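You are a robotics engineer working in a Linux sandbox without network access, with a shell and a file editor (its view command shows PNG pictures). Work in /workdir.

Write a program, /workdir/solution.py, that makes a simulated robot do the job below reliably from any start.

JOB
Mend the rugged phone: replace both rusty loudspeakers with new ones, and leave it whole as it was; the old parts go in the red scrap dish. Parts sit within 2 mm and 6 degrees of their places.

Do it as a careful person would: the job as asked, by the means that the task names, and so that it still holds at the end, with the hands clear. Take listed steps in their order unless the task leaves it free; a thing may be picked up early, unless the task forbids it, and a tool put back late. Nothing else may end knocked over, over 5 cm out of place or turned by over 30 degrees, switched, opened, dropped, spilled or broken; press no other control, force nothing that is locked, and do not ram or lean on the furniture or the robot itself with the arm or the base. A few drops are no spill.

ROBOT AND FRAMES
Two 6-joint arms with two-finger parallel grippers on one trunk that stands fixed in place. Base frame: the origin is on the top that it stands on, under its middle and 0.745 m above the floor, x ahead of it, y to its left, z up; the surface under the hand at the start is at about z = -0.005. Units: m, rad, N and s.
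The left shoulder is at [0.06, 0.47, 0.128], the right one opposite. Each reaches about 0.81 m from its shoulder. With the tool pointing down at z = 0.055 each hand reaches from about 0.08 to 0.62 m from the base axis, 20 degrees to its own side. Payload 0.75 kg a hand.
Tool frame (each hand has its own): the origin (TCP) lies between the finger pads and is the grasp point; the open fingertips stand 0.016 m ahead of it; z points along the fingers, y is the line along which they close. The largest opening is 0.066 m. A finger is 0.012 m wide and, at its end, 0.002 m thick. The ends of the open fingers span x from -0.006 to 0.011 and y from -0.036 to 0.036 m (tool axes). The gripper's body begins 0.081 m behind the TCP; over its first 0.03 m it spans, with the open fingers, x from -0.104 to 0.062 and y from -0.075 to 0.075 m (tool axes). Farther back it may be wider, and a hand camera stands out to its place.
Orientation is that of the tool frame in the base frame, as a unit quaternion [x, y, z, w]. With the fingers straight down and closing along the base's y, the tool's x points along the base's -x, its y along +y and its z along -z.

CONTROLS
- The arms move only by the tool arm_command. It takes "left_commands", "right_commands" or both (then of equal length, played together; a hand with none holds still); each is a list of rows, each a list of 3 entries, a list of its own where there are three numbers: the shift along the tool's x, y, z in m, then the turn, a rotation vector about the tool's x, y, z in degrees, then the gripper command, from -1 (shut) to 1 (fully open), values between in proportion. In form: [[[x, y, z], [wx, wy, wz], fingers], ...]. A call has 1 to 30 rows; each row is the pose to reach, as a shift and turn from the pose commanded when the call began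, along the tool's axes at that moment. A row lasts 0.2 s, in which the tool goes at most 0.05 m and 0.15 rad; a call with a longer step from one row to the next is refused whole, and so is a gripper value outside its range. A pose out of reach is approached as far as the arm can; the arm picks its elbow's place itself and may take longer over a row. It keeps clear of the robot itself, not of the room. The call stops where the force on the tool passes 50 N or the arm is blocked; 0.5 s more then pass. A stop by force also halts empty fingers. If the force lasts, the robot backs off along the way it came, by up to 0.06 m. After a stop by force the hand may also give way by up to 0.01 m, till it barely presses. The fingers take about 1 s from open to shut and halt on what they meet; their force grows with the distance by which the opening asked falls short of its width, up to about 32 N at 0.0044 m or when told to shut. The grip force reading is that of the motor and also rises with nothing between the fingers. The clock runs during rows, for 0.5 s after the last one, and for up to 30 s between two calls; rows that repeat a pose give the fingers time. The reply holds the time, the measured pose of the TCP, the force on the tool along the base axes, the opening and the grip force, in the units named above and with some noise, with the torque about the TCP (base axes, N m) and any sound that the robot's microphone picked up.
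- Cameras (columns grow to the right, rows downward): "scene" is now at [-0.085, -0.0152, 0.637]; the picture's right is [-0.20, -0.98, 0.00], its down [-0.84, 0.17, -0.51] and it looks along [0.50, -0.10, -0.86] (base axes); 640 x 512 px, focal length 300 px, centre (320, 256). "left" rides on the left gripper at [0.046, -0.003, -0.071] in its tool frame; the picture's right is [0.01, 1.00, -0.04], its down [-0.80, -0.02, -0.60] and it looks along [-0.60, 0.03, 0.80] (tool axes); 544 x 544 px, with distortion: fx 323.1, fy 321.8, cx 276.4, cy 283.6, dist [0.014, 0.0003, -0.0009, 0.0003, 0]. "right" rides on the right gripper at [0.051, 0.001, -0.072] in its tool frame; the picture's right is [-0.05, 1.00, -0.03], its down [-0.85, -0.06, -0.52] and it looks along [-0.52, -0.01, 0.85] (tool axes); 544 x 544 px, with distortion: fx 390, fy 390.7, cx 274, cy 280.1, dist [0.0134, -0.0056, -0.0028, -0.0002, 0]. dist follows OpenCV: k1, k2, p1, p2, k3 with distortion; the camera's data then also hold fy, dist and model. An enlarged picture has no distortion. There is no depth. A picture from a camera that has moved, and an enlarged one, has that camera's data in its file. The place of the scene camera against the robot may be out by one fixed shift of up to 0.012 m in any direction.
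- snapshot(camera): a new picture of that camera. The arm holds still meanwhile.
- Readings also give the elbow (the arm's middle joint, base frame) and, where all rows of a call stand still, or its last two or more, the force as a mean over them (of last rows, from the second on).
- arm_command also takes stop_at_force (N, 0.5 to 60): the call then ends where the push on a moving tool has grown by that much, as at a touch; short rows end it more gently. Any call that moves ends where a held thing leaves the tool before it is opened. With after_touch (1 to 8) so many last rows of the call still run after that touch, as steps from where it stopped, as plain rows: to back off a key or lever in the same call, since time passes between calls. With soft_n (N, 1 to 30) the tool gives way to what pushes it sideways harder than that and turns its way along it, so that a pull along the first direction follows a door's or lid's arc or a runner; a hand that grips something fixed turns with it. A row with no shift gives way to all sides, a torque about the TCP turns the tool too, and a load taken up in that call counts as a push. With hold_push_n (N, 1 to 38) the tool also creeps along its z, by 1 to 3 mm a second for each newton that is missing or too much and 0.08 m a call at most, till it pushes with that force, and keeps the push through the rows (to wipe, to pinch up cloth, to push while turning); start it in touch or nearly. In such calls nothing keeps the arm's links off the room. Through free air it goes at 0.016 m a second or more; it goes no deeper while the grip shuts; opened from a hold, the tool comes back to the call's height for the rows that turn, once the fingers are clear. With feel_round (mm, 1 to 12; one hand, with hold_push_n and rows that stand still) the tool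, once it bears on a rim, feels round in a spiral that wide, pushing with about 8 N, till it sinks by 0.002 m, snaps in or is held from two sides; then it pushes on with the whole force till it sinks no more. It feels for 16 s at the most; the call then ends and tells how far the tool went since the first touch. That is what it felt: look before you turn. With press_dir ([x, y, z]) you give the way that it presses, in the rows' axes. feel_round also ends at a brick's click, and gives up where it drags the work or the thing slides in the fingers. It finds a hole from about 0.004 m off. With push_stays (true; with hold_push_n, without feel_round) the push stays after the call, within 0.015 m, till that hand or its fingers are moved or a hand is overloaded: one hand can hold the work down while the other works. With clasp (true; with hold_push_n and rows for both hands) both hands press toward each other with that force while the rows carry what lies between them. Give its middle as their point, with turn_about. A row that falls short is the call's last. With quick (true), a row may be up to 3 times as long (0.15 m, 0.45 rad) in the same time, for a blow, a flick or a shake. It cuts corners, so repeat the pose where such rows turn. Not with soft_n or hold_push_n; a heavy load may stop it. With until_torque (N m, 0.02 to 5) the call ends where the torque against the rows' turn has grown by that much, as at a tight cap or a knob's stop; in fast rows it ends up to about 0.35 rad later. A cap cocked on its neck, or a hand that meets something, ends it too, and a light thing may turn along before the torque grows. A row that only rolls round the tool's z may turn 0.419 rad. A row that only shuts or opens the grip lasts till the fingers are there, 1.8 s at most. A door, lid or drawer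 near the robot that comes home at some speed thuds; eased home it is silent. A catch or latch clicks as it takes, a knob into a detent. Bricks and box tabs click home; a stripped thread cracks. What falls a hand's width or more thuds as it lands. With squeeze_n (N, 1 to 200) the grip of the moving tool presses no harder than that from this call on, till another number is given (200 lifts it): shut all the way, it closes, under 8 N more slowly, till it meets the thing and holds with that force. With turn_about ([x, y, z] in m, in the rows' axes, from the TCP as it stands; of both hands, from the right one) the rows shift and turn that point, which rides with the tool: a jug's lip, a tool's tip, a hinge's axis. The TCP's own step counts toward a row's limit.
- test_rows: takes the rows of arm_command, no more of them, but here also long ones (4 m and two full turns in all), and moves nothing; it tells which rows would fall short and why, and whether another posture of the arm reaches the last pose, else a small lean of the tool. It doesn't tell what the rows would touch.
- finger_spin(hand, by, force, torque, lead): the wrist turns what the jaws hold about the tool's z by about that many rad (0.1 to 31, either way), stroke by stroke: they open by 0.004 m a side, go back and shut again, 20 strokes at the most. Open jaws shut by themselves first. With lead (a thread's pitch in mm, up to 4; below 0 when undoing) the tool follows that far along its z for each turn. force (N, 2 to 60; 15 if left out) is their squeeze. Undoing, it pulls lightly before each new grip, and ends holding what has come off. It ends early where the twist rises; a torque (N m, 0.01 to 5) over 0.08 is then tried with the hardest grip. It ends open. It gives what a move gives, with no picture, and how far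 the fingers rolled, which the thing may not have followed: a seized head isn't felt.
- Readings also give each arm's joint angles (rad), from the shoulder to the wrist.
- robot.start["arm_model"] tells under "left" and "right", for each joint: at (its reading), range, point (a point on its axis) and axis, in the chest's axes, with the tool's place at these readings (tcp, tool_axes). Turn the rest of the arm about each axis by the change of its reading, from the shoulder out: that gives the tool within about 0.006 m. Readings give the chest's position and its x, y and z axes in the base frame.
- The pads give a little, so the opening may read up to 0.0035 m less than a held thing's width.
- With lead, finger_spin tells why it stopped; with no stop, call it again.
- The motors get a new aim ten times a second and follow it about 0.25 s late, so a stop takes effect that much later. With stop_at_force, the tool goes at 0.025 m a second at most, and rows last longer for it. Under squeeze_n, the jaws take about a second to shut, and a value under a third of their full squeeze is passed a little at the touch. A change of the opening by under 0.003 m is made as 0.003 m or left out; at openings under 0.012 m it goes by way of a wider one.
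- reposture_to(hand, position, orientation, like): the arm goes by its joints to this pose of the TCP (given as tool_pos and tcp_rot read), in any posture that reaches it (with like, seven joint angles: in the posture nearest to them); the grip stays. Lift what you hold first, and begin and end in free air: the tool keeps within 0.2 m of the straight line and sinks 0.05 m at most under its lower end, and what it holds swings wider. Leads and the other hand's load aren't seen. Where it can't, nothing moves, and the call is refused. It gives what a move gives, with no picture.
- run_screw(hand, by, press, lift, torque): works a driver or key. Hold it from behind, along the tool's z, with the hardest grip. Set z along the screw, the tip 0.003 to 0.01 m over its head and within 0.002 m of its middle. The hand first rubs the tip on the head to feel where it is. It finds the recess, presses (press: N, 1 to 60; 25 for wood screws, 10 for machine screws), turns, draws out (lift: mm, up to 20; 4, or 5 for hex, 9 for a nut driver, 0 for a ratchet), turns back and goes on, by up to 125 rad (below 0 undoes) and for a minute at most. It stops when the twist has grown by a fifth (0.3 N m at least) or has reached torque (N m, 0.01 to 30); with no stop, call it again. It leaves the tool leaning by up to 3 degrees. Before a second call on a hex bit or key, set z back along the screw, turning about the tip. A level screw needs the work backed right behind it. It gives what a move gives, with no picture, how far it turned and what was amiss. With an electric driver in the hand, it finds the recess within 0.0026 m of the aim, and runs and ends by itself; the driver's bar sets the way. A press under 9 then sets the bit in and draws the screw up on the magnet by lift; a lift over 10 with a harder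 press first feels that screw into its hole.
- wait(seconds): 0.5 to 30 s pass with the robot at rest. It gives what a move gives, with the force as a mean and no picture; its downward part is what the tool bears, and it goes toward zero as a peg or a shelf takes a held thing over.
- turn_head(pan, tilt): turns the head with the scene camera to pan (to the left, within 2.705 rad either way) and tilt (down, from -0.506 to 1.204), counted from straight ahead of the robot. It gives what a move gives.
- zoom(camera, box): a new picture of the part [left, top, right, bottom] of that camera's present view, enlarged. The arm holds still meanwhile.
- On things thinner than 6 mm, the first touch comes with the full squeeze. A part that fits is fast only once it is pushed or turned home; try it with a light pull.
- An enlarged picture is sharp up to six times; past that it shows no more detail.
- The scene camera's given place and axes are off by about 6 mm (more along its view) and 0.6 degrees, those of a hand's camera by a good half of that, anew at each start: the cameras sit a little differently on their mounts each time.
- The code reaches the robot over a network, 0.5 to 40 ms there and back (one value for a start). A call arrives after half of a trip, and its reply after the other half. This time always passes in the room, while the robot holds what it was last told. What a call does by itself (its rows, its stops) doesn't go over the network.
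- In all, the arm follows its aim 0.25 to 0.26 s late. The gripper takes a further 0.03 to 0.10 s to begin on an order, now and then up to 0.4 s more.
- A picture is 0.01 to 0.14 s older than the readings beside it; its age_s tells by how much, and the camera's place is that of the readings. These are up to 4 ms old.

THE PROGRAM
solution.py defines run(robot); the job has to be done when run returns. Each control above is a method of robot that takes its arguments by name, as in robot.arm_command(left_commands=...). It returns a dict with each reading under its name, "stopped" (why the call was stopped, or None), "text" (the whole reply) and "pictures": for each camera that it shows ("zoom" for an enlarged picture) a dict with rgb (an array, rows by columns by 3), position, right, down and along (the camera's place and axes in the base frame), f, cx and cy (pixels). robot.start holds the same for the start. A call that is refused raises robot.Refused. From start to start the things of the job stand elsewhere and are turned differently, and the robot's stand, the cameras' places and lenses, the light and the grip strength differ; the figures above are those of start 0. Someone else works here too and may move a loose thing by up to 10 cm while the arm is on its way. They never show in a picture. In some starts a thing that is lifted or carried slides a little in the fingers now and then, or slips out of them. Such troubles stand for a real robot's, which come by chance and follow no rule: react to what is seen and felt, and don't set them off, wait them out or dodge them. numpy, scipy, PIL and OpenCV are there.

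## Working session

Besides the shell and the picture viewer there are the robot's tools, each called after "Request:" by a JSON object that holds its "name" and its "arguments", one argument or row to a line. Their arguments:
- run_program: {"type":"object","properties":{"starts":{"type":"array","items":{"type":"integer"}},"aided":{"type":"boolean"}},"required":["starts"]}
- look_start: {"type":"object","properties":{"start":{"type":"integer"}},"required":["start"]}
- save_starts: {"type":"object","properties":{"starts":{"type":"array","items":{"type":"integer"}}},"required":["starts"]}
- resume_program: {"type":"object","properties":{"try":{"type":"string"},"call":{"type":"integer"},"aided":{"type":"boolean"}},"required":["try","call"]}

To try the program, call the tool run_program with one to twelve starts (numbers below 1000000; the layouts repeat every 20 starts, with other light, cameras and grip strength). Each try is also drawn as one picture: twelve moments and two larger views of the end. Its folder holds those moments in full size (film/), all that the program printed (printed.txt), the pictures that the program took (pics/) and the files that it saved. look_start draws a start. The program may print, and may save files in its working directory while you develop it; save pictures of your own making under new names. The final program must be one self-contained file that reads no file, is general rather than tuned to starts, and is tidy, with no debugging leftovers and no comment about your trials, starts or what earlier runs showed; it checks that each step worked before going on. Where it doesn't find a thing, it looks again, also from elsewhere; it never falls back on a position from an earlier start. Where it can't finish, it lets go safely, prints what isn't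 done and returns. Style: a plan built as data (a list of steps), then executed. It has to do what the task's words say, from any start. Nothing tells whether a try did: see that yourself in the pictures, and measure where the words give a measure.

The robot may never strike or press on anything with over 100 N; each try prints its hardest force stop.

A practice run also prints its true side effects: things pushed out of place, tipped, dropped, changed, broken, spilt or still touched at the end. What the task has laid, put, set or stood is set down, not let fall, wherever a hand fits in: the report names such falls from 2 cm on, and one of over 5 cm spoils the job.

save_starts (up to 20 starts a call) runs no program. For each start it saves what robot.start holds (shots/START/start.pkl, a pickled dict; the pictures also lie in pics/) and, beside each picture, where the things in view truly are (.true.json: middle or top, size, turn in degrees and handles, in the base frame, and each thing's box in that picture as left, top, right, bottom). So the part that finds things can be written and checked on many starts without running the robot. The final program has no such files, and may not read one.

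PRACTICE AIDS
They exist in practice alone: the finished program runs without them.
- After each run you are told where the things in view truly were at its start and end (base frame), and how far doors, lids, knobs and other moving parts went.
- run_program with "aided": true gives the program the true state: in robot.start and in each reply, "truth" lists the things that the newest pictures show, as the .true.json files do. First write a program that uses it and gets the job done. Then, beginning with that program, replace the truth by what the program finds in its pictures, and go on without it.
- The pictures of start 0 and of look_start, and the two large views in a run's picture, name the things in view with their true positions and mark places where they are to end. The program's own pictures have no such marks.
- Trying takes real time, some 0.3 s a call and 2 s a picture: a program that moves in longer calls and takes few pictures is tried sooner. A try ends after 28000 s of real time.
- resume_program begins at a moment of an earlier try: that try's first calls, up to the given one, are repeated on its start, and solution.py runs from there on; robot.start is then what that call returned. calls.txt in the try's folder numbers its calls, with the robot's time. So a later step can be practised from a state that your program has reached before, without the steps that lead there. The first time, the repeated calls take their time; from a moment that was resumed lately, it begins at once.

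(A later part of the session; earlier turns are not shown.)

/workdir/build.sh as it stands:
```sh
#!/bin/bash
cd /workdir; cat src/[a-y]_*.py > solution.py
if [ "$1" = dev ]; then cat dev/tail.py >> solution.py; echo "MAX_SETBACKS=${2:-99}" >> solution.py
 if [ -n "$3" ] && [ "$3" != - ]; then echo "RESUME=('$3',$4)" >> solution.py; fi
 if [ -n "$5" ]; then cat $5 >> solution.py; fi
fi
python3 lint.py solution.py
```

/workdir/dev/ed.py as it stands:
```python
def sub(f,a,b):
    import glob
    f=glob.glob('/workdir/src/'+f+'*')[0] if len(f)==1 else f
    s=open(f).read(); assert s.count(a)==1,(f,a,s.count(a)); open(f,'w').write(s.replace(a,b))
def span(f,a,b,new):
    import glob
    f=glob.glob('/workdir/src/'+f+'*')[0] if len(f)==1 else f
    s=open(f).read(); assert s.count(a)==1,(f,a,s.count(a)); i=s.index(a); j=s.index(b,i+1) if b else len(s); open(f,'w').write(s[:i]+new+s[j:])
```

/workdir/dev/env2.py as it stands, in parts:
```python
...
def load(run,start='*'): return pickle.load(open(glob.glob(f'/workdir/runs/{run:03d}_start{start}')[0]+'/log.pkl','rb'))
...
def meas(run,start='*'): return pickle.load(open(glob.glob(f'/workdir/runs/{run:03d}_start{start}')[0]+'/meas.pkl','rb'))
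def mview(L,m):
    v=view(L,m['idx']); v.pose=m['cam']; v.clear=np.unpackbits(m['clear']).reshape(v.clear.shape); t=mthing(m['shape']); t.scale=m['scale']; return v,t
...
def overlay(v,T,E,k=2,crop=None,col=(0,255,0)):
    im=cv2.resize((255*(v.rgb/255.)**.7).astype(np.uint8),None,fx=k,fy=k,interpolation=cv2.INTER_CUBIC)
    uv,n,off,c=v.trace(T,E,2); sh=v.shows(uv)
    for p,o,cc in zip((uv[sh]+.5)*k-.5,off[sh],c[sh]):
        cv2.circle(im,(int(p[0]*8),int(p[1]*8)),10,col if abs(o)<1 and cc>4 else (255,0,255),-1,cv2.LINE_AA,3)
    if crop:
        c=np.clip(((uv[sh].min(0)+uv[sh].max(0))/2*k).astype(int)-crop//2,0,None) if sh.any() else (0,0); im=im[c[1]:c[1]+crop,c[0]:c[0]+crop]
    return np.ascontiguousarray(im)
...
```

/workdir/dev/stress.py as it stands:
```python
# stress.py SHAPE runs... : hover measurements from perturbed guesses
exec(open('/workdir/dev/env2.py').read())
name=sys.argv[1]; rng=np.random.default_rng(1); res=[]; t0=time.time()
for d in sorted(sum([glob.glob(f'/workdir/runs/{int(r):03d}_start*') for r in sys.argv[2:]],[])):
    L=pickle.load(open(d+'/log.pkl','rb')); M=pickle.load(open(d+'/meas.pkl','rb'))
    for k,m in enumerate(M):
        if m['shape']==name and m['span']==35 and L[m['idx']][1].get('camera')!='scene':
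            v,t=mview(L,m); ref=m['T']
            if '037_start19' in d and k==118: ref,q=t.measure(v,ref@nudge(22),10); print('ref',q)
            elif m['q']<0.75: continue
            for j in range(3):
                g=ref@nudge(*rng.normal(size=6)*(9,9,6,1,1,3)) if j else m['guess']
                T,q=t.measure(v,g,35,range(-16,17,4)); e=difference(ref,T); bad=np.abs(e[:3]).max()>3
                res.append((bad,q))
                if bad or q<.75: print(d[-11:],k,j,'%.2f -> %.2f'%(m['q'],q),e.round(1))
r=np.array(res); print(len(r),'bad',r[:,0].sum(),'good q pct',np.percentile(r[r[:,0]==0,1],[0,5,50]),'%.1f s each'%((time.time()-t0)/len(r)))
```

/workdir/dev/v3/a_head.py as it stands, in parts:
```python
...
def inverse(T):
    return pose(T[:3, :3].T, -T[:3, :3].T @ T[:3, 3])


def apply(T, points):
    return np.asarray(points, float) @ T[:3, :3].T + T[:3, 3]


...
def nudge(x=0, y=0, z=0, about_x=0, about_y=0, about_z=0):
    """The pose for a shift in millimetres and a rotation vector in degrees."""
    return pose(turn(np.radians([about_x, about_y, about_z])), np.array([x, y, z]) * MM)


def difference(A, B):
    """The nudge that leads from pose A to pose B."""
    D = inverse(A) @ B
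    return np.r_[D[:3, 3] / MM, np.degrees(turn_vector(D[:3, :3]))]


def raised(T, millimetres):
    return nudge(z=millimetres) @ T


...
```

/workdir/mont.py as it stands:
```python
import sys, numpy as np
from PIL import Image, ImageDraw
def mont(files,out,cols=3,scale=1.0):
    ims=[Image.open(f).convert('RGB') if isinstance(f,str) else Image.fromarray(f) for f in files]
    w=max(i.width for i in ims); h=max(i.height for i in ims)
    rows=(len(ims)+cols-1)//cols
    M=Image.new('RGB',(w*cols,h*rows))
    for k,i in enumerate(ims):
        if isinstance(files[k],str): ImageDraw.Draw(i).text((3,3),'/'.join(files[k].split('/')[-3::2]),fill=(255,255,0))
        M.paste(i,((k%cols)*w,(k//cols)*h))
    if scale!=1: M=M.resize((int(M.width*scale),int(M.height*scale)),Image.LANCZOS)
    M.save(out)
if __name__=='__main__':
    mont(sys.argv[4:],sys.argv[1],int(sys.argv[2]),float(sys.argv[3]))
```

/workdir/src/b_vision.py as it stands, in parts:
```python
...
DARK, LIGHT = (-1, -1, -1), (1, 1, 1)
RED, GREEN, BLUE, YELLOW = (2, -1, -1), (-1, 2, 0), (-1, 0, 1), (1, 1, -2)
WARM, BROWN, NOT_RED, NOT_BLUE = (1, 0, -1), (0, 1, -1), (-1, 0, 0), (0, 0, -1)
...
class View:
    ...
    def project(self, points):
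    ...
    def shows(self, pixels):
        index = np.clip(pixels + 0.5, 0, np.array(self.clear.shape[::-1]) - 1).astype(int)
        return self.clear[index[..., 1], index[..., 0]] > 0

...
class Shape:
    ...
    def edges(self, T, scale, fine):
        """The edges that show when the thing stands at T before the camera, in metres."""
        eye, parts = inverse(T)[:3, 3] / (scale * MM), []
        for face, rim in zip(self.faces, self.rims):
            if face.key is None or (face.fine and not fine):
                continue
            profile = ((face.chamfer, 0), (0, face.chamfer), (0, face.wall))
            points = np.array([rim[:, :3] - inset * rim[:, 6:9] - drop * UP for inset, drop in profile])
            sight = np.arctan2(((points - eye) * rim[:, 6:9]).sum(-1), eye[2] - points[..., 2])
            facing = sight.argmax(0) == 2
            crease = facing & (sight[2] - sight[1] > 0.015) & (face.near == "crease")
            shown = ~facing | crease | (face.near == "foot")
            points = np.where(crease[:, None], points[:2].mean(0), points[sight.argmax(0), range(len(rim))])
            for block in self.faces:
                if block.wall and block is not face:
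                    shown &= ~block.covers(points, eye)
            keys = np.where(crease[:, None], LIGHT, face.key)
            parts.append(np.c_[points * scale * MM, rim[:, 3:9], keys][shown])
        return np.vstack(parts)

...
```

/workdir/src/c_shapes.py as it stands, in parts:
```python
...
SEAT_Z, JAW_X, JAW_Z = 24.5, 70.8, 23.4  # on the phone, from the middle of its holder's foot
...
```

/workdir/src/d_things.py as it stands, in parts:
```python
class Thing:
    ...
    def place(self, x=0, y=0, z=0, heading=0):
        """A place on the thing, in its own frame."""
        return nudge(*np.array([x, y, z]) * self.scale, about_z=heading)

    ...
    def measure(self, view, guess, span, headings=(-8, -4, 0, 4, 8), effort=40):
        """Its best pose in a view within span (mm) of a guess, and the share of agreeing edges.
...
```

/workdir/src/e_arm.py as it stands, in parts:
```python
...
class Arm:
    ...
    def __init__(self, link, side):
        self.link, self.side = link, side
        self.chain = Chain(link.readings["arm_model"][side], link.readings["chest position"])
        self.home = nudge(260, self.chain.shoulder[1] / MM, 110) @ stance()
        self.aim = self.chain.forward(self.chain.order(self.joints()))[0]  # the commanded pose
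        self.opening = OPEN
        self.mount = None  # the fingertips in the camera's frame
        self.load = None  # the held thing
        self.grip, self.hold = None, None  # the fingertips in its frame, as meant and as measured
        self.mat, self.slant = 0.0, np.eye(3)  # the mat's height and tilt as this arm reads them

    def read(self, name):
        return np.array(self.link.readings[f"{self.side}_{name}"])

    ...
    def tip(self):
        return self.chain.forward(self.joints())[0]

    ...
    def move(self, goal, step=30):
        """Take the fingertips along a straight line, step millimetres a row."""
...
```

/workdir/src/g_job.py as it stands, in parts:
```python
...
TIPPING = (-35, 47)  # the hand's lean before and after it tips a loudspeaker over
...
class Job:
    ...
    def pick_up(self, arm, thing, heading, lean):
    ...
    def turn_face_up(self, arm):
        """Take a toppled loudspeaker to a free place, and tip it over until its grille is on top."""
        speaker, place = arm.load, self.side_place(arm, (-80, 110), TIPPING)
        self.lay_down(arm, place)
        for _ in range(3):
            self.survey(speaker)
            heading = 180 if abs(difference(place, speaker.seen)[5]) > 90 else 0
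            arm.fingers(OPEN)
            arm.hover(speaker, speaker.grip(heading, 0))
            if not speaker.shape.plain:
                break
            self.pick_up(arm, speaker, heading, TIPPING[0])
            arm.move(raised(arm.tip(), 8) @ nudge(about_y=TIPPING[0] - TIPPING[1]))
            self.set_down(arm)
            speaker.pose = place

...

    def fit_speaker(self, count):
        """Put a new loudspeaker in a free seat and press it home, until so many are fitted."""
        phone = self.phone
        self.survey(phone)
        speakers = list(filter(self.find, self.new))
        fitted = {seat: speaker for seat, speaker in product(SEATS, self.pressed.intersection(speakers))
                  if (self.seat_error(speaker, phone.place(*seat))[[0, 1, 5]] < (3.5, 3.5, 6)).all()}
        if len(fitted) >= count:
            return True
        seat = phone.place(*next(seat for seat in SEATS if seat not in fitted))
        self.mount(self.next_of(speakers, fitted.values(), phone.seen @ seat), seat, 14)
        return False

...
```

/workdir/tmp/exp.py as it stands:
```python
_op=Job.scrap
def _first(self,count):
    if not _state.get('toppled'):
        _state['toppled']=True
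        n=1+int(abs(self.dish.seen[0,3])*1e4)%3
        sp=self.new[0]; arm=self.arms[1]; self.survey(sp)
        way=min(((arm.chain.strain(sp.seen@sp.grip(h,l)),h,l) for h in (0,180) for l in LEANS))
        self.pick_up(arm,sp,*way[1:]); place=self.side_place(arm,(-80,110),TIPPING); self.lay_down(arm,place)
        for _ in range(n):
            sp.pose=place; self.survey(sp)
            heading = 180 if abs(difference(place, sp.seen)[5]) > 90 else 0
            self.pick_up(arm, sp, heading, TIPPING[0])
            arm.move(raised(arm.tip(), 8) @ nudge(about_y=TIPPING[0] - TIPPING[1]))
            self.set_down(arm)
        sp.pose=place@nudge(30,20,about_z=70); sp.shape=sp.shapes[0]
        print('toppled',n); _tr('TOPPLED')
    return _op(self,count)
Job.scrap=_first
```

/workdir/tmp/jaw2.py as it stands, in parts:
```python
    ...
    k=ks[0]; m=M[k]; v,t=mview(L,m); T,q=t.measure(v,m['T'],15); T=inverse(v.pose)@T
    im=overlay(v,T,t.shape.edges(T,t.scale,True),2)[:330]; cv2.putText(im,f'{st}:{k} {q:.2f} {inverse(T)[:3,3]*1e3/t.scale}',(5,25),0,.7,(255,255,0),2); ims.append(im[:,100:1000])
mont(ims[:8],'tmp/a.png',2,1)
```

View /workdir/tmp/a.png

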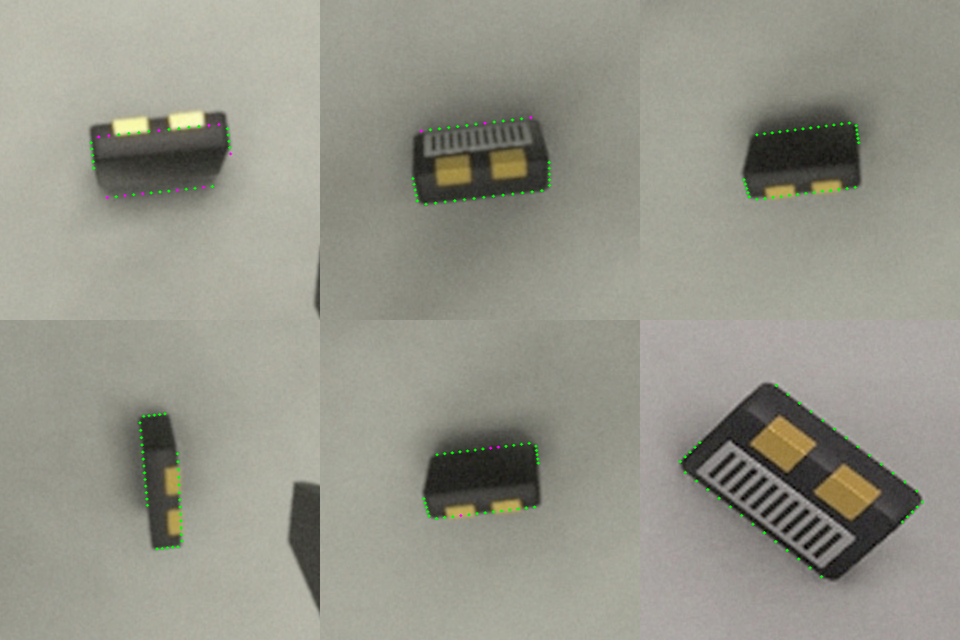

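```bash
cd /workdir && cat > tmp/e.py <<'E'
exec(open('dev/ed.py').read())
sub('g','''            self.pick_up(arm, speaker, heading, TIPPING[0])
            arm.move(raised(arm.tip(), 8) @ nudge(about_y=TIPPING[0] - TIPPING[1]))
''','''            lean = TIPPING[0] if speaker.shape.height < 10 else -8  # from its side it falls over sooner
            self.pick_up(arm, speaker, heading, lean)
            arm.move(raised(arm.tip(), 8) @ nudge(about_y=lean - TIPPING[1]))
''')
sub('tmp/exp.py','''            self.pick_up(arm, sp, heading, TIPPING[0])
            arm.move(raised(arm.tip(), 8) @ nudge(about_y=TIPPING[0] - TIPPING[1]))
''','''            lean=-8 if _%2 else -35
            self.pick_up(arm, sp, heading, lean)
            arm.move(raised(arm.tip(), 8) @ nudge(about_y=lean - TIPPING[1]))
''')
E
python3 tmp/e.py; ./build.sh dev 6 - 0 tmp/exp.py
```

```text
(no output)
```

Request:
{"name": "run_program", "arguments": {
  "starts": [37,28,42],
  "aided": true
}}

```text
start 37: the program ran to its end; ended at 889 s after 762 calls; force stops 0; side effects: none; picture: runs/041_start37/film.png
truly, at the start (base frame, m): clamped rugged phone middle [0.284, 0.069, 0.018], turned -75.0 degrees; new loudspeaker middle [0.273, -0.14, 0.013], turned 83.0 degrees; new loudspeaker middle [0.197, -0.138, 0.013], turned 92.0 degrees; phone back cover middle [0.284, 0.069, 0.032], turned -75.0 degrees; red scrap dish top [0.123, -0.111, 0.006], turned 88.0 degrees; rugged phone leaflet middle [0.497, -0.081, 0.118], turned -94.0 degrees; phone job board middle [0.245, 0.004, 0.003], turned -92.0 degrees; red scrap dish middle [0.123, -0.111, 0.009], turned 88.0 degrees
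truly, at the end (base frame, m): clamped rugged phone middle [0.284, 0.069, 0.018], turned -76.0 degrees; rugged phone battery middle [0.281, 0.082, 0.03], turned -76.0 degrees; new loudspeaker middle [0.182, 0.067, 0.012], turned 21.0 degrees; phone back cover middle [0.311, 0.386, 0.001], turned 38.0 degrees; rusty loudspeaker middle [0.12, -0.136, 0.01], turned -92.0 degrees; rusty loudspeaker middle [0.123, -0.104, 0.01], turned 86.0 degrees; red scrap dish top [0.123, -0.112, 0.006], turned 88.0 degrees; phone job board middle [0.245, 0.004, 0.003], turned -92.0 degrees; red scrap dish middle [0.123, -0.112, 0.009], turned 88.0 degrees; wrapped phone middle [0.199, -0.774, 0.004], turned -6.0 degrees; rugged phone leaflet middle [0.497, -0.081, 0.118], turned -94.0 degrees; lead box middle [0.042, -0.709, 0.006], turned -2.0 degrees
truly, parts that move: teal mailer left inner wall turns from 90 (shut) to 0 (open) degrees: 0 at the start, 0 to 0 on the way, 0 at the end; teal mailer left back ear turns from 90 (shut) to 0 (open) degrees: 0 at the start, 0 to 0 on the way, 0 at the end
toppled 1
Setback: the new loudspeaker is not where it was.
Setback: the new loudspeaker is not where it was.
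Setback: the new loudspeaker is not where it was.
Setback: the fingers missed the new loudspeaker.
Setback: the new loudspeaker is not where it was.
Setback: the new loudspeaker is not where it was.
aborted

start 28: the program ran to its end; ended at 939 s after 923 calls; force stops 0; side effects: none; picture: runs/041_start28/film.png
truly, at the start (base frame, m): clamped rugged phone middle [0.273, 0.105, 0.021], turned -99.0 degrees; new loudspeaker middle [0.207, -0.123, 0.016], turned -109.0 degrees; new loudspeaker middle [0.138, -0.105, 0.016], turned -100.0 degrees; phone back cover middle [0.273, 0.105, 0.036], turned -99.0 degrees; red scrap dish top [0.176, -0.195, 0.009], turned -119.0 degrees; rugged phone leaflet middle [0.455, -0.052, 0.125], turned -99.0 degrees; red scrap dish middle [0.176, -0.195, 0.013], turned -119.0 degrees; phone job board middle [0.21, 0.014, 0.006], turned -104.0 degrees
truly, at the end (base frame, m): clamped rugged phone middle [0.273, 0.105, 0.021], turned -99.0 degrees; phone back cover middle [0.273, 0.105, 0.036], turned -99.0 degrees; rusty loudspeaker middle [0.168, -0.207, 0.013], turned -119.0 degrees; rusty loudspeaker middle [0.184, -0.179, 0.013], turned 61.0 degrees; red scrap dish top [0.176, -0.195, 0.009], turned -119.0 degrees; red scrap dish middle [0.176, -0.195, 0.013], turned -119.0 degrees
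truly, parts that move: teal mailer left lid wing turns from 90 (shut) to 0 (open) degrees: 0 at the start, 0 to 0 on the way, 0 at the end
Setback: stopped in row 3 (left hand): the held thing left the tool; the commanded pose is now the measured one.
Setback: the new loudspeaker is not where it was.
Setback: nothing was felt under the hand.
Setback: nothing was felt under the hand.
Setback: nothing was felt under the hand.
The phone is mended.

start 42: the program ran to its end; ended at 1129 s after 1045 calls; force stops 0; side effects: none; picture: runs/041_start42/film.png
truly, at the start (base frame, m): clamped rugged phone middle [0.25, 0.103, 0.022], turned -88.0 degrees; new loudspeaker middle [0.319, -0.108, 0.017], turned -86.0 degrees; new loudspeaker middle [0.25, -0.119, 0.017], turned -77.0 degrees; phone back cover middle [0.25, 0.103, 0.038], turned -88.0 degrees; red scrap dish top [0.303, -0.205, 0.009], turned 104.0 degrees; red scrap dish middle [0.303, -0.205, 0.013], turned 104.0 degrees; rugged phone leaflet middle [0.521, 0.105, 0.122], turned -81.0 degrees; phone job board middle [0.269, 0.018, 0.006], turned -81.0 degrees
truly, at the end (base frame, m): clamped rugged phone middle [0.25, 0.101, 0.022], turned -88.0 degrees; phone back cover middle [0.25, 0.101, 0.038], turned -87.0 degrees; rusty loudspeaker middle [0.286, -0.209, 0.014], turned -166.0 degrees; rusty loudspeaker middle [0.32, -0.201, 0.014], turned 14.0 degrees; red scrap dish top [0.303, -0.206, 0.009], turned 104.0 degrees; lead box middle [0.165, -0.688, 0.01], turned 38.0 degrees; wrapped phone middle [0.346, -0.717, 0.008], turned 4.0 degrees; red scrap dish middle [0.303, -0.206, 0.013], turned 104.0 degrees; teal mailer left inner wall middle [0.181, -0.766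, 0.001], turned to 0.0 degrees (shut 90.0, open 0.0); teal mailer left wall top middle [0.184, -0.797, 0.001], turned to 0.0 degrees (shut 90.0, open 0.0); teal mailer left back ear middle [0.271, -0.827, 0.001], turned to 0.0 degrees (shut 90.0, open 0.0); teal mailer left outer wall middle [0.187, -0.828, 0.001], turned to -0.0 degrees (shut 90.0, open 0.0); teal mailer left lid wing middle [0.358, -0.827, 0.001], turned to 0.0 degrees (shut 90.0, open 0.0); rugged phone leaflet middle [0.521, 0.105, 0.122], turned -81.0 degrees
truly, parts that move: teal mailer left inner wall turns from 90 (shut) to 0 (open) degrees: 0 at the start, 0 to 0 on the way, 0 at the end; teal mailer left wall top turns from 90 (shut) to 0 (open) degrees: 0 at the start, 0 to 0 on the way, 0 at the end; teal mailer left back ear turns from 90 (shut) to 0 (open) degrees: 0 at the start, 0 to 0 on the way, 0 at the end; teal mailer left outer wall turns from 90 (shut) to 0 (open) degrees: -0 at the start, -0 to -0 on the way, -0 at the end; teal mailer left lid wing turns from 90 (shut) to 0 (open) degrees: 0 at the start, 0 to 0 on the way, 0 at the end; teal mailer left front ear turns from 90 (shut) to 0 (open) degrees: -0 at the start, -0 to -0 on the way, -0 at the end
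toppled 3
Setback: the new loudspeaker is not where it was.
Setback: the new loudspeaker is not where it was.
The phone is mended.
```

```bash
cd /workdir; for s in 37 28 42; do echo "=== $s"; W=110 ./tr 41 $s | grep -E "SETBACK|TOPPLED|pick_up . *.*new|turn_face|peer|fit_speaker|insert|close_phone" | sed 's/ new loudspeaker//; s/ fit_speaker/ fs/' | tr '\n' '|'; echo; done
```

```text
=== 37
87 - pick_up right 0 0|128 - pick_up right 0 -35|173 TOPPLED|273 == fs 1|289 - pick_up right 0 8|326 == fs 1|352 - pick_up left 0 0|386 - insert left |421 == fs 1|427 == fs 2|431 - pick_up right 180 8|438 SETBACK the is not where it was|440 == fs 2|456 - pick_up right 0 8|474 - turn_face_up right|495 - pick_up right 0 -35|549 - pick_up right 0 -8|553 SETBACK the is not where it was|555 == fs 2|574 - pick_up right 180 8|577 SETBACK the is not where it was|579 == fs 2|596 - pick_up right 270 16|610 SETBACK the fingers missed the|612 == fs 2|618 - pick_up right 0 16|634 - turn_face_up right|660 SETBACK the is not where it was|662 == fs 2|678 - pick_up right 0 16|685 SETBACK the is not where it was|687 == fs 2|704 - pick_up right 180 8|732 == fs 2|752 - peer |755 - peer |758 - pick_up left 180 0|762 SETBACK the is not where it was|
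=== 28
33 SETBACK stopped in row 3 (left hand): the held thing left the tool; the commanded pose is now the measured |80 - pick_up right 180 0|122 - pick_up right 0 -35|153 - pick_up right 0 -8|160 SETBACK the is not where it was|294 == fs 1|298 - pick_up left 0 16|317 - insert left |352 == fs 1|358 == fs 2|362 - pick_up right 0 16|381 - turn_face_up right|411 - peer |414 - peer |421 - pick_up right 0 -8|460 - pick_up right 0 -35|499 - pick_up right 0 -8|544 SETBACK nothing was felt under the hand|546 == fs 2|550 - turn_face_up right|576 - pick_up right 0 -8|626 SETBACK nothing was felt under the hand|628 == fs 2|632 - turn_face_up right|655 - pick_up right 0 -8|701 SETBACK nothing was felt under the hand|703 == fs 2|707 - turn_face_up right|731 - pick_up right 0 -8|768 == fs 2|774 - pick_up right 0 0|804 == fs 2|810 - pick_up left 180 0|829 - insert left |860 == fs 2|866 == close_phone|888 - insert left |919 == close_phone|
=== 42
76 - pick_up right 180 0|117 - pick_up right 0 -35|151 - pick_up right 0 -8|184 - pick_up right 0 -35|215 TOPPLED|349 == fs 1|364 - pick_up right 180 0|395 == fs 1|401 - pick_up left 0 8|422 - insert left |467 == fs 1|473 == fs 2|477 - pick_up right 0 16|496 - turn_face_up right|519 - pick_up right 0 -8|587 - pick_up right 0 -35|640 - peer |645 - peer |652 - pick_up right 0 -8|659 SETBACK the is not where it was|661 == fs 2|680 - peer |683 - peer |687 - pick_up right 0 16|694 SETBACK the is not where it was|696 == fs 2|714 - peer |717 - peer |721 - pick_up right 0 16|736 - turn_face_up right|759 - pick_up right 0 -8|800 == fs 2|806 - pick_up right 0 16|826 - insert right |857 == fs 2|864 == close_phone|888 - insert left |1041 == close_phone|
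```

```bash
cd /workdir && W=330 ./tr 41 28 | grep -B3 -A1 "left the tool" | head; W=150 ./tr 41 42 '^888 - insert' | grep -v COVER | head -70;  python3 - <<'E'
exec(open('dev/env2.py').read())
L=load(41,28)
for i in range(511,545,2):
    r=L[i][2]
    if 'right_tool_pos' in r: print(i,np.array(r['right_tool_pos'])*1e3,r['right_ft_force'],r['right_width'])
E
```

```text
31 resize 1.0
32 m13 left COVER 1.0 [-1.8 -0.7 2. -0.1 0 -0.1]
32 - lay_down left 
33 !! [] stopped in row 3 (left hand): the held thing left the tool; the commanded pose is now the measured one
33 SETBACK stopped in row 3 (left hand): the held thing left the tool; the commanded pose is now the measured one
35 == open_phone
888 - insert left 
890 m645 left PHONE 1.0 [0.3 -1.2 0.7 -0.1 0.1 0.1]
892 m647 left PHONE 1.0 [0.1 -0.6 0.4 -0.1 0 -0.1]
893 settle 0 [0.1 0 0.8] [0 0 -0.]
894 m649 left PHONE 1.0 [0.1 0.3 0.2 -0.1 0 0.1]
899 lower 57.0/2 55.6/1 54.1/1 53.9/3 53.6/12
900 m651 left PHONE 0.92 [2.5 0.3 -0.6 0 0.1 0 ]
900 seat_error [-1.5 0 0.9 0.3 -0.6 -0.2]
906 slide 53.6/10 53.6/6 53.6/7 53.7/7 53.7/7 53.7/8
907 m653 left PHONE 0.91 [0 -0.2 0 -0.1 0.1 0.1]
907 seat_error [-1.4 -0.2 1.1 0.5 -0.8 -0.4]
913 slide 54.1/10 54.0/7 54.1/8 54.1/7 54.1/6 54.1/9
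914 m655 left PHONE 0.92 [0 -0.1 0.4 0 0 -0.1]
914 seat_error [-1.5 -0.2 1.3 0.7 -1. -0.4]
920 slide 54.0/8 54.0/4 54.1/5 54.2/5 54.2/7 54.2/6
921 m657 left PHONE 0.92 [0.4 0 0.1 0.4 -0.2 0 ]
921 seat_error [-1.5 0 1.4 0.4 -0.9 -0.3]
927 slide 54.0/7 54.0/5 54.0/6 54.1/5 54.1/7 54.1/9
931 settle 1 [-0.2 0.1 0.2] [0.2 0 0 ]
932 m659 left PHONE 0.98 [-1.6 0.2 0.1 -0.2 0 0 ]
944 settle 12 [0 -0.1 0.1] [-0.1 0.2 0 ]
945 m661 left PHONE 0.97 [0.1 0.2 0.1 -0.1 0 0.1]
950 lower 57.0/2 56.3/2 55.1/2 54.9/6 54.0/8
951 m663 left PHONE 0.9 [1.7 0.2 -0.3 0 0.1 0 ]
951 seat_error [-1.3 0.2 1.1 0.5 -0.6 -0.1]
957 slide 54.0/8 54.0/5 54.0/7 54.0/5 54.1/7 54.1/9
958 m665 left PHONE 0.9 [0 -0.2 0 0.4 -0.1 0 ]
958 seat_error [-1.2 0.1 1.4 0.3 -0.7 -0.3]
964 slide 53.9/9 53.9/6 54.0/6 54.0/7 54.0/6 54.0/6
965 m667 left PHONE 0.92 [0.1 0 0 -0.2 0.1 0 ]
965 seat_error [-1.2 -0.1 1.5 0.4 -0.9 -0.4]
971 slide 53.9/8 53.9/7 53.9/7 54.0/6 54.0/6 54.0/7
972 m669 left PHONE 0.92 [0.5 -0.2 0.1 -0.1 0 0 ]
972 seat_error [-1.2 -0.2 1.5 0.6 -1.1 -0.4]
978 slide 54.0/7 54.0/3 54.0/3 54.0/6 54.0/8 54.0/6
993 settle 12 [0.5 -0.7 -0.1] [-0.2 -0.2 -0.1]
994 m671 left PHONE 0.98 [-1.6 0.5 0.5 -0.1 -0.1 0.1]
1006 settle 12 [1.3 -1.6 -0.7] [-0.6 -0.1 0 ]
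1007 m673 left PHONE 0.97 [0 -0.1 -0.2 0 0 0 ]
1014 settle 7 [-0.2 0.3 0 ] [-0.3 0.5 0 ]
1015 m675 left PHONE 0.92 [1.9 -0.1 0.2 0 0.1 -0.1]
1020 lower 56.4/1 55.1/1 55.0/4 54.3/5 54.0/9
1021 m677 left PHONE 0.9 [-0.2 0.2 -0.3 0 0 0.1]
1021 seat_error [-1.2 0 1. 0.3 -0.7 0.1]
1023 - press_home left cover 40
1025 settle 0 [-0.8 -1. 1.3] [0.1 0 -0.1]
1032 lower 66.0/2 65.2/2 63.1/4 63.1/6 63.1/8
1038 !! ['heard: snap'] 
1038 press 63.0/12 63.0/14 63.0/16 63.0/20 62.9/22 61.8/25
1041 == close_phone
513 [ 209.4 -324.6   36.7] [0.7, -0.1, -4.0] 0.029
515 [ 196.1 -322.7   43.9] [-0.2, 2.4, 2.6] 0.029
517 [ 196.2 -322.7   43.9] [0.0, 2.3, 2.6] 0.029
519 [ 196.2 -322.7   44. ] [0.4, 2.8, 3.2] 0.029
521 [ 196.2 -322.7   44. ] [-1.0, 1.6, 3.9] 0.029
523 [ 196.2 -322.7   44. ] [0.4, 1.5, 3.3] 0.029
525 [ 196.2 -322.7   44. ] [-0.2, 1.1, 3.6] 0.029
527 [ 196.3 -322.7   44. ] [-0.2, 2.3, 2.9] 0.029
529 [ 196.3 -322.7   44. ] [-0.1, 2.3, 3.0] 0.029
531 [ 196.3 -322.7   44. ] [-0.6, 0.7, 3.4] 0.029
533 [ 196.3 -322.7   44. ] [-0.4, 1.5, 3.7] 0.029
535 [ 196.3 -322.7   44. ] [-0.2, 1.5, 4.3] 0.029
537 [ 196.3 -322.7   44. ] [-0.1, 1.7, 2.3] 0.029
539 [ 196.3 -322.7   44. ] [0.1, 2.0, 3.1] 0.029
541 [ 196.3 -322.7   44. ] [0.2, 2.6, 2.6] 0.029
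543 [ 196.3 -322.7   44. ] [0.3, 0.8, 2.8] 0.029
```

```bash
cd /workdir && cat > tmp/q.py <<'E'
exec(open('dev/env2.py').read())
L=load(41,28); print(L[519][2]['text'][:420]); print(L[0][2]['arm_model']['right']['range'])
L=load(41,42); M=meas(41,42); ims=[]
for k in (649,651,673,675):
    m=M[k]; v,t=mview(L,m); T=inverse(v.pose)@m['T']; v.rgb=np.where(v.clear[...,None]>0,v.rgb,v.rgb*.7)
    ims.append(overlay(v,T,t.shape.edges(T,t.scale,True),2)[:380,100:1000])
mont(ims,'tmp/a.png',2,.8)
E
python3 tmp/q.py
```

```text
t: 552.5
left_tool_pos: [0.2649, 0.468, 0.1234]
left_tcp_rot: [0.003, 1.0, -0.003, 0.001]
left_ft_force: [-3.0, -2.0, -2.1]
left_moment: [-0.03, 0.04, 0.0]
left_width: 0.0655
left_finger_force: 0.0
left_joint angles: [0.003, -0.454, 0.0, 2.367, 0.005, 1.227, -0.003]
left_elbow: [-0.018, 0.4701, 0.4239]
right_tool_pos: [0.1962, -0.3227, 0.044]
right_tcp_rot: [0.079, 0.914, -0.06, 0.394]
right_ft_force: [0.4, 2.8, 3.2]
[[-3.05433, 3.05433], [-1.81514, 1.22173], [0.0, 0.0], [0.03491, 3.10669], [-3.05433, 3.05433], [-1.8326, 2.19911], [-3.05433, 3.05433]]
```

View /workdir/tmp/a.png

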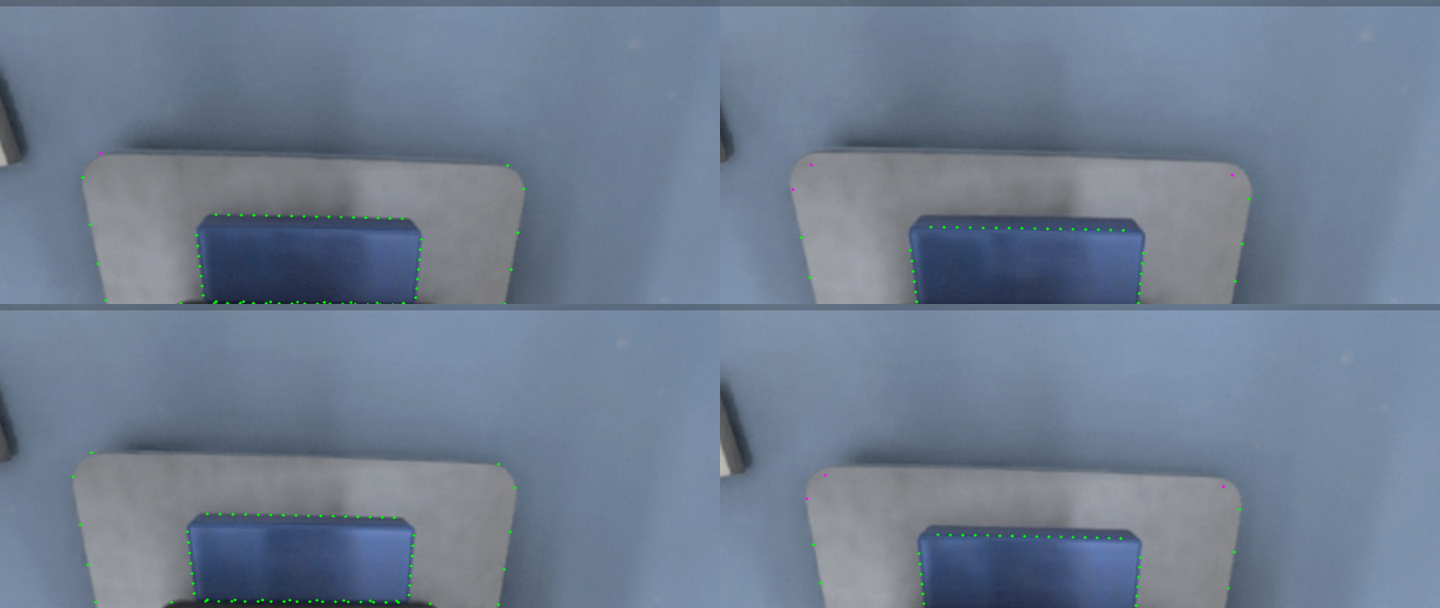

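```bash
cd /workdir && cat > tmp/e.py <<'E'
exec(open('dev/ed.py').read())
sub('b','''            crease = facing & (sight[2] - sight[1] > 0.015) & (face.near == "crease")
            shown = ~facing | crease | (face.near == "foot")
''','''            crease, shown = facing & (face.near == "crease"), ~facing | (face.near is not None)
''')
sub('b','''keys = np.where(crease[:, None], LIGHT, face.key)''','''keys = np.where((crease & (sight[2] - sight[1] > 0.015))[:, None], LIGHT, face.key)''')
E
python3 tmp/e.py
cat > dev/held.py <<'E'
# redo the phone measurements made with the cover in hand
exec(open('dev/env2.py').read())
for d in sorted(sum([glob.glob(f'/workdir/runs/{int(r):03d}_start*') for r in sys.argv[1:]],[])):
    L=pickle.load(open(d+'/log.pkl','rb')); M=pickle.load(open(d+'/meas.pkl','rb')); o=[]
    for k,m in enumerate(M):
        if m['shape']=='PHONE' and M[k-1]['shape']=='COVER' and M[k-1]['idx']==m['idx']:
            v,t=mview(L,m); T,q=t.measure(v,m['guess'],m['span'],*m['a'][:1]); e=difference(T@t.place(z=SEAT_Z),M[k-1]['T']); e0=difference(m['T']@t.place(z=SEAT_Z),M[k-1]['T'])
            if e[2]<2.5 or q<.85 or abs(e-e0)[0]>.5: o.append(f"{k}:q{m['q']:.2f}>{q:.2f} x{e0[0]:.1f}>{e[0]:.1f} z{e[2]:.1f}")
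    print(d[-10:],' | '.join(o[:7]))
E
python3 dev/held.py 36 37 40 41; python3 - <<'E'
exec(open('dev/env2.py').read())
L=load(41,28); print(L[519][2]['text'][420:900]); print(L[519][1],L[514][2]['text'][440:800])
E
```

```text
36_start10 138:q0.91>0.89 x-6.3>-3.9 z15.1 | 146:q0.97>0.93 x0.6>0.6 z0.7
36_start12 110:q0.83>0.77 x-10.5>-10.5 z13.6 | 112:q0.92>0.84 x-3.9>-3.7 z13.3 | 114:q0.92>0.81 x-0.0>-0.0 z11.9 | 116:q0.92>0.81 x0.5>0.4 z3.6 | 118:q0.86>0.76 x0.3>0.3 z0.9
36_start13 116:q0.90>0.84 x5.4>5.4 z17.7 | 124:q0.94>0.87 x0.1>0.2 z0.8
36_start16 232:q1.00>1.00 x0.7>0.7 z0.8
036_start6 158:q0.95>0.74 x-6.5>-6.3 z13.8 | 164:q0.97>0.87 x0.3>0.3 z0.9
036_start7 142:q0.81>0.80 x-12.8>-12.7 z16.4 | 150:q0.97>0.98 x-0.8>-0.8 z0.8
37_start14 106:q0.98>0.98 x8.8>5.8 z13.8 | 112:q0.97>0.96 x-0.9>-1.0 z0.7 | 114:q0.99>0.89 x0.1>0.0 z0.9 | 128:q0.98>0.83 x-5.0>-3.5 z14.5 | 130:q0.79>0.80 x2.4>2.4 z11.5 | 136:q0.94>0.90 x-0.7>0.7 z1.0 | 151:q0.94>0.86 x-4.2>-2.8 z11.6
37_start15 138:q0.97>0.83 x-1.8>-0.6 z4.2 | 142:q0.96>0.88 x-0.3>0.9 z0.7
37_start17 119:q0.98>0.96 x0.7>0.8 z0.7
37_start18 147:q0.99>0.93 x0.8>0.8 z0.7
37_start19 157:q0.99>0.99 x0.9>0.9 z0.7
37_start23 171:q0.99>0.96 x0.7>0.8 z0.8
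40_start28 132:q0.95>0.92 x-5.1>-3.0 z11.5 | 140:q0.98>0.98 x0.8>0.9 z0.8
40_start37 
40_start42 149:q0.90>0.86 x-1.6>0.8 z0.9 | 151:q0.90>0.87 x-1.5>0.8 z0.9 | 153:q0.90>0.88 x-1.5>0.8 z1.0 | 155:q0.90>0.90 x-1.5>0.8 z1.2 | 161:q0.90>0.85 x-1.4>0.7 z1.1 | 163:q0.89>0.93 x-1.2>1.0 z1.3
41_start28 354:q0.98>0.92 x0.1>0.2 z0.5
41_start37 
41_start42 651:q0.92>0.87 x-1.5>0.8 z0.9 | 653:q0.91>0.89 x-1.4>0.9 z1.2 | 655:q0.92>0.92 x-1.5>0.8 z1.3 | 657:q0.92>0.91 x-1.5>0.8 z1.5 | 663:q0.90>0.90 x-1.3>0.8 z1.1 | 665:q0.90>0.89 x-1.2>0.8 z1.4 | 667:q0.92>0.91 x-1.2>0.7 z1.5

right_moment: [-0.18, 0.04, -0.12]
right_width: 0.029
right_finger_force: 28.3
right_joint angles: [1.6, -0.129, 0.0, 2.704, -0.925, 1.079, 2.445]
right_elbow: [0.059, -0.45, 0.433]
right joints allow a turn about the tool's z of: [0.0, -2.269]
chest position: [-0.0001, -0.0002, 0.1281]
chest axes: [[1.0, 0.0, 0.0], [0.0, 1.0, 0.0], [0.0, 0.0, 1.0]]
head pan, tilt: [0.052, 1.101]
{'right_commands': [[[np.float64(0.0015), np.float64(0.0001), np.float64(0.0013000000000000002)], [np.float64(-0.0), np.float64(0.0), np.float64(0.0)], -1.0]]} 
```

```bash
cd /workdir && cat > tmp/q.py <<'E'
exec(open('dev/env2.py').read())
ims=[]
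for run,st,k in ((36,12,116),(36,6,158),(36,6,164),(37,14,128),(37,14,114),(37,15,138),(41,42,649),(36,13,124),(37,19,157)):
    L=load(run,st); m=meas(run,st)[k]; v,t=mview(L,m); T,q=t.measure(v,m['guess'],m['span'],*m['a'][:1]); T=inverse(v.pose)@T
    E=t.shape.edges(T,t.scale,True); im=overlay(v,T,E,3); uv=v.project(apply(T,E[:,:3])); s=v.shows(uv)&(np.abs(E[:,0])>.07)&(uv[:,1]<250); c=(uv[s].min(0)*3).astype(int)-20
    c=np.clip(c,0,None); ims.append(im[c[1]:c[1]+330,c[0]:c[0]+560].copy()); cv2.putText(ims[-1],f'{st}:{k} {q:.2f}',(5,320),0,.8,(255,255,0),2)
mont(ims,'tmp/a.png',3,1)
E
python3 tmp/q.py
```

```text
(no output)
```

View /workdir/tmp/a.png

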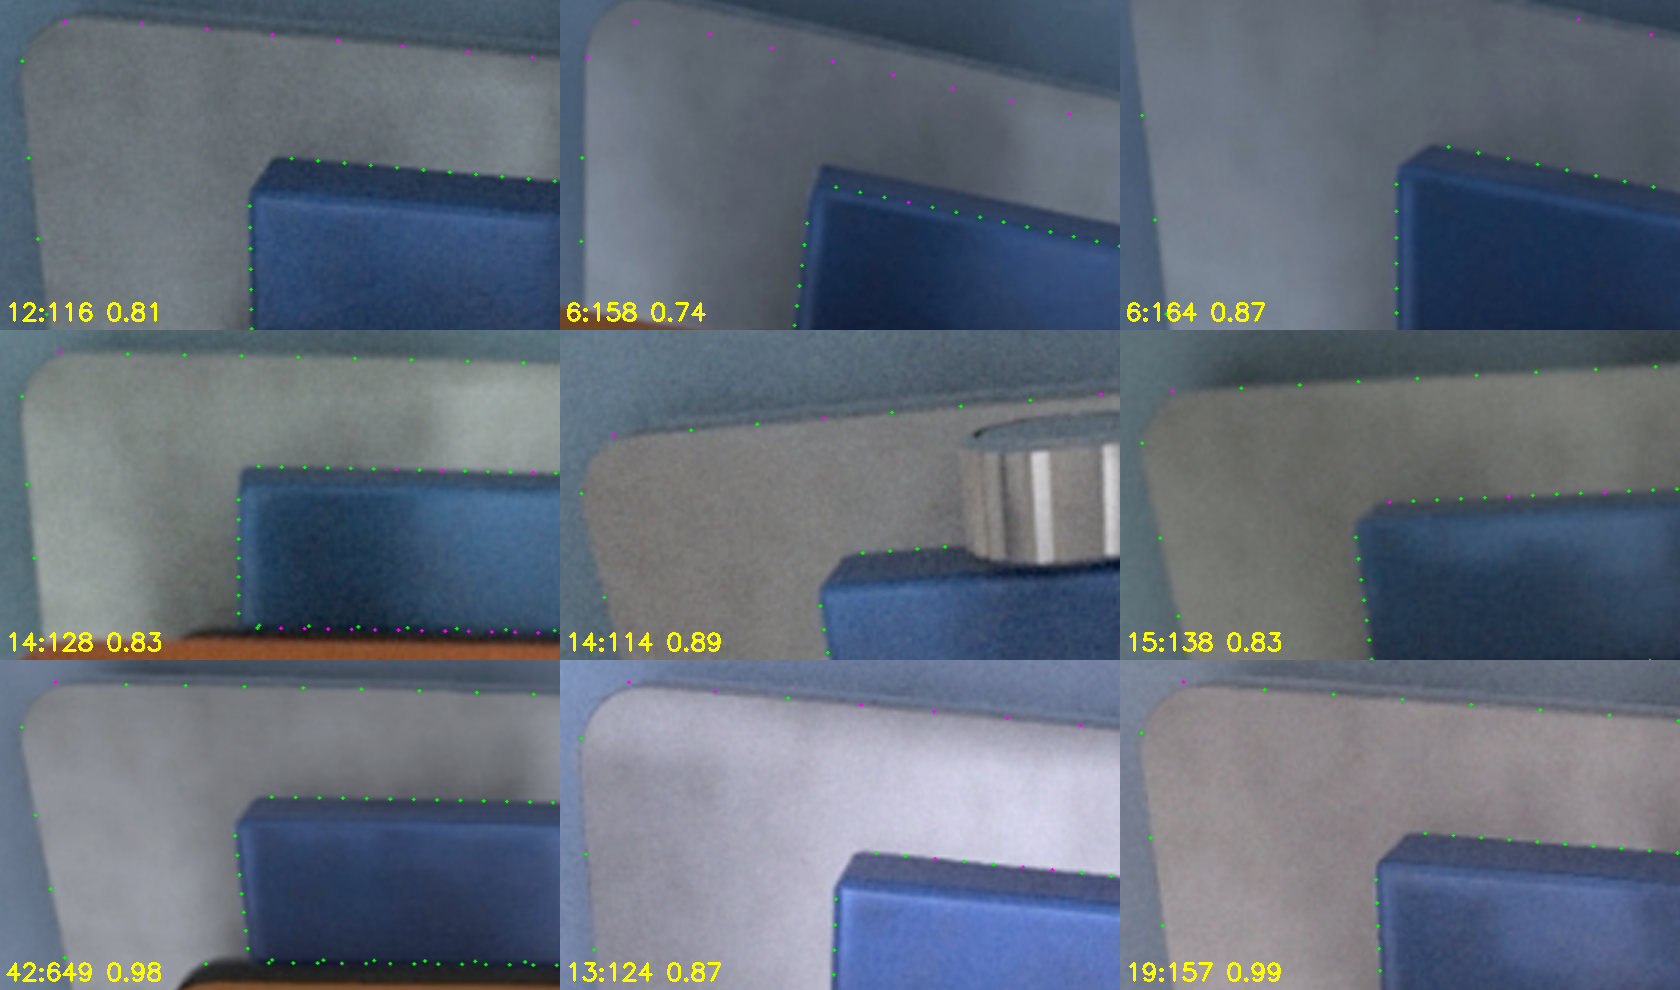

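```bash
cd /workdir && cat > tmp/e.py <<'E'
exec(open('dev/ed.py').read())
sub('b','''keys = np.where((crease & (sight[2] - sight[1] > 0.015))[:, None], LIGHT, face.key)''','''keys = np.where(crease[:, None], LIGHT, face.key)''')
sub('b','(-1, 2, 0), (-1, 0, 1), (1, 1, -2)','(-1, 2, 0), (-2.5, 0, 1), (1, 1, -2)')
E
python3 tmp/e.py; grep -n "BLUE" src/*.py | cut -c1-120; python3 dev/held.py 36 37 40 41;  python3 dev/stress.py PHONE 36 37
```

```text
src/b_vision.py:6:RED, GREEN, BLUE, YELLOW = (2, -1, -1), (-1, 2, 0), (-2.5, 0, 1), (1, 1, -2)
src/b_vision.py:7:WARM, BROWN, NOT_RED, NOT_BLUE = (1, 0, -1), (0, 1, -1), (-1, 0, 0), (0, 0, -1)
src/c_shapes.py:23:          *(Face(x, 0, JAW_Z, 13.6, 39.5, 0, (45, 85, 165), BLUE, 11.6, 0.7, density=2)
src/g_job.py:23:        self.new = [Thing("new loudspeaker", NEW, *toppled(BLACK, NOT_BLUE)) for _ in range(2)]
36_start10 138:q0.91>0.98 x-6.3>-3.9 z15.1 | 146:q0.97>0.96 x0.6>0.5 z0.8
36_start12 110:q0.83>0.81 x-10.5>-10.5 z13.6 | 112:q0.92>0.84 x-3.9>-3.8 z13.1 | 114:q0.92>0.83 x-0.0>-0.0 z11.8 | 116:q0.92>0.84 x0.5>0.5 z3.5 | 118:q0.86>0.82 x0.3>0.4 z0.8
36_start13 124:q0.94>0.99 x0.1>0.2 z0.7
36_start16 232:q1.00>1.00 x0.7>0.8 z0.7
036_start6 158:q0.95>0.99 x-6.5>-4.8 z14.4 | 164:q0.97>0.96 x0.3>0.3 z0.9
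036_start7 144:q0.90>0.94 x-4.6>-3.0 z14.0 | 150:q0.97>0.93 x-0.8>0.6 z0.8
37_start14 106:q0.98>1.00 x8.8>6.0 z13.8 | 112:q0.97>0.89 x-0.9>-0.8 z0.7 | 114:q0.99>0.98 x0.1>0.1 z0.9 | 128:q0.98>0.84 x-5.0>-3.5 z14.3 | 130:q0.79>0.82 x2.4>2.6 z11.0 | 132:q0.99>0.85 x0.0>0.1 z4.1 | 136:q0.94>0.83 x-0.7>0.7 z1.0
37_start15 138:q0.97>0.87 x-1.8>-0.6 z4.2 | 142:q0.96>0.83 x-0.3>0.9 z0.7
37_start17 111:q0.92>0.84 x-14.1>-14.2 z15.0 | 119:q0.98>0.87 x0.7>0.8 z0.7
37_start18 147:q0.99>0.91 x0.8>0.8 z0.6
37_start19 157:q0.99>0.96 x0.9>0.8 z0.8
37_start23 163:q0.93>0.82 x0.1>0.2 z15.1 | 171:q0.99>0.86 x0.7>0.8 z0.8
40_start28 132:q0.95>0.87 x-5.1>-3.1 z11.6 | 140:q0.98>0.90 x0.8>0.8 z0.8
40_start37 
40_start42 149:q0.90>0.83 x-1.6>0.7 z0.8 | 151:q0.90>0.85 x-1.5>0.8 z0.9 | 153:q0.90>0.83 x-1.5>0.8 z0.9 | 155:q0.90>0.82 x-1.5>0.8 z1.1 | 159:q0.97>0.84 x-0.2>-0.2 z4.0 | 161:q0.90>0.81 x-1.4>0.7 z1.0 | 163:q0.89>0.88 x-1.2>0.9 z1.2
41_start28 354:q0.98>0.97 x0.1>0.2 z0.6
41_start37 
41_start42 651:q0.92>0.84 x-1.5>0.8 z0.9 | 653:q0.91>0.84 x-1.4>0.8 z1.1 | 655:q0.92>0.84 x-1.5>0.8 z1.2 | 657:q0.92>0.86 x-1.5>0.8 z1.4 | 663:q0.90>0.82 x-1.3>0.8 z1.0 | 665:q0.90>0.84 x-1.2>0.8 z1.3 | 667:q0.92>0.84 x-1.2>0.8 z1.4
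036_start10 80 0 0.89 -> 0.75 [-0.2  0.   0.   0.1  0.   0. ]
036_start10 80 1 0.89 -> 0.74 [-0.2  0.   0.   0.   0.   0. ]
036_start10 80 2 0.89 -> 0.75 [-0.2  0.   0.   0.1  0.   0. ]
037_start18 86 0 0.89 -> 0.73 [-0.2 -0.  -0.2 -0.   0.1  0.1]
037_start18 86 1 0.89 -> 0.74 [-0.1 -0.1 -0.2 -0.1  0.1  0.1]
037_start18 86 2 0.89 -> 0.73 [-0.2 -0.  -0.2 -0.   0.1  0.1]
ref 1.0
117 bad 0.0 good q pct [0.73 0.75 0.89] 0.9 s each
```

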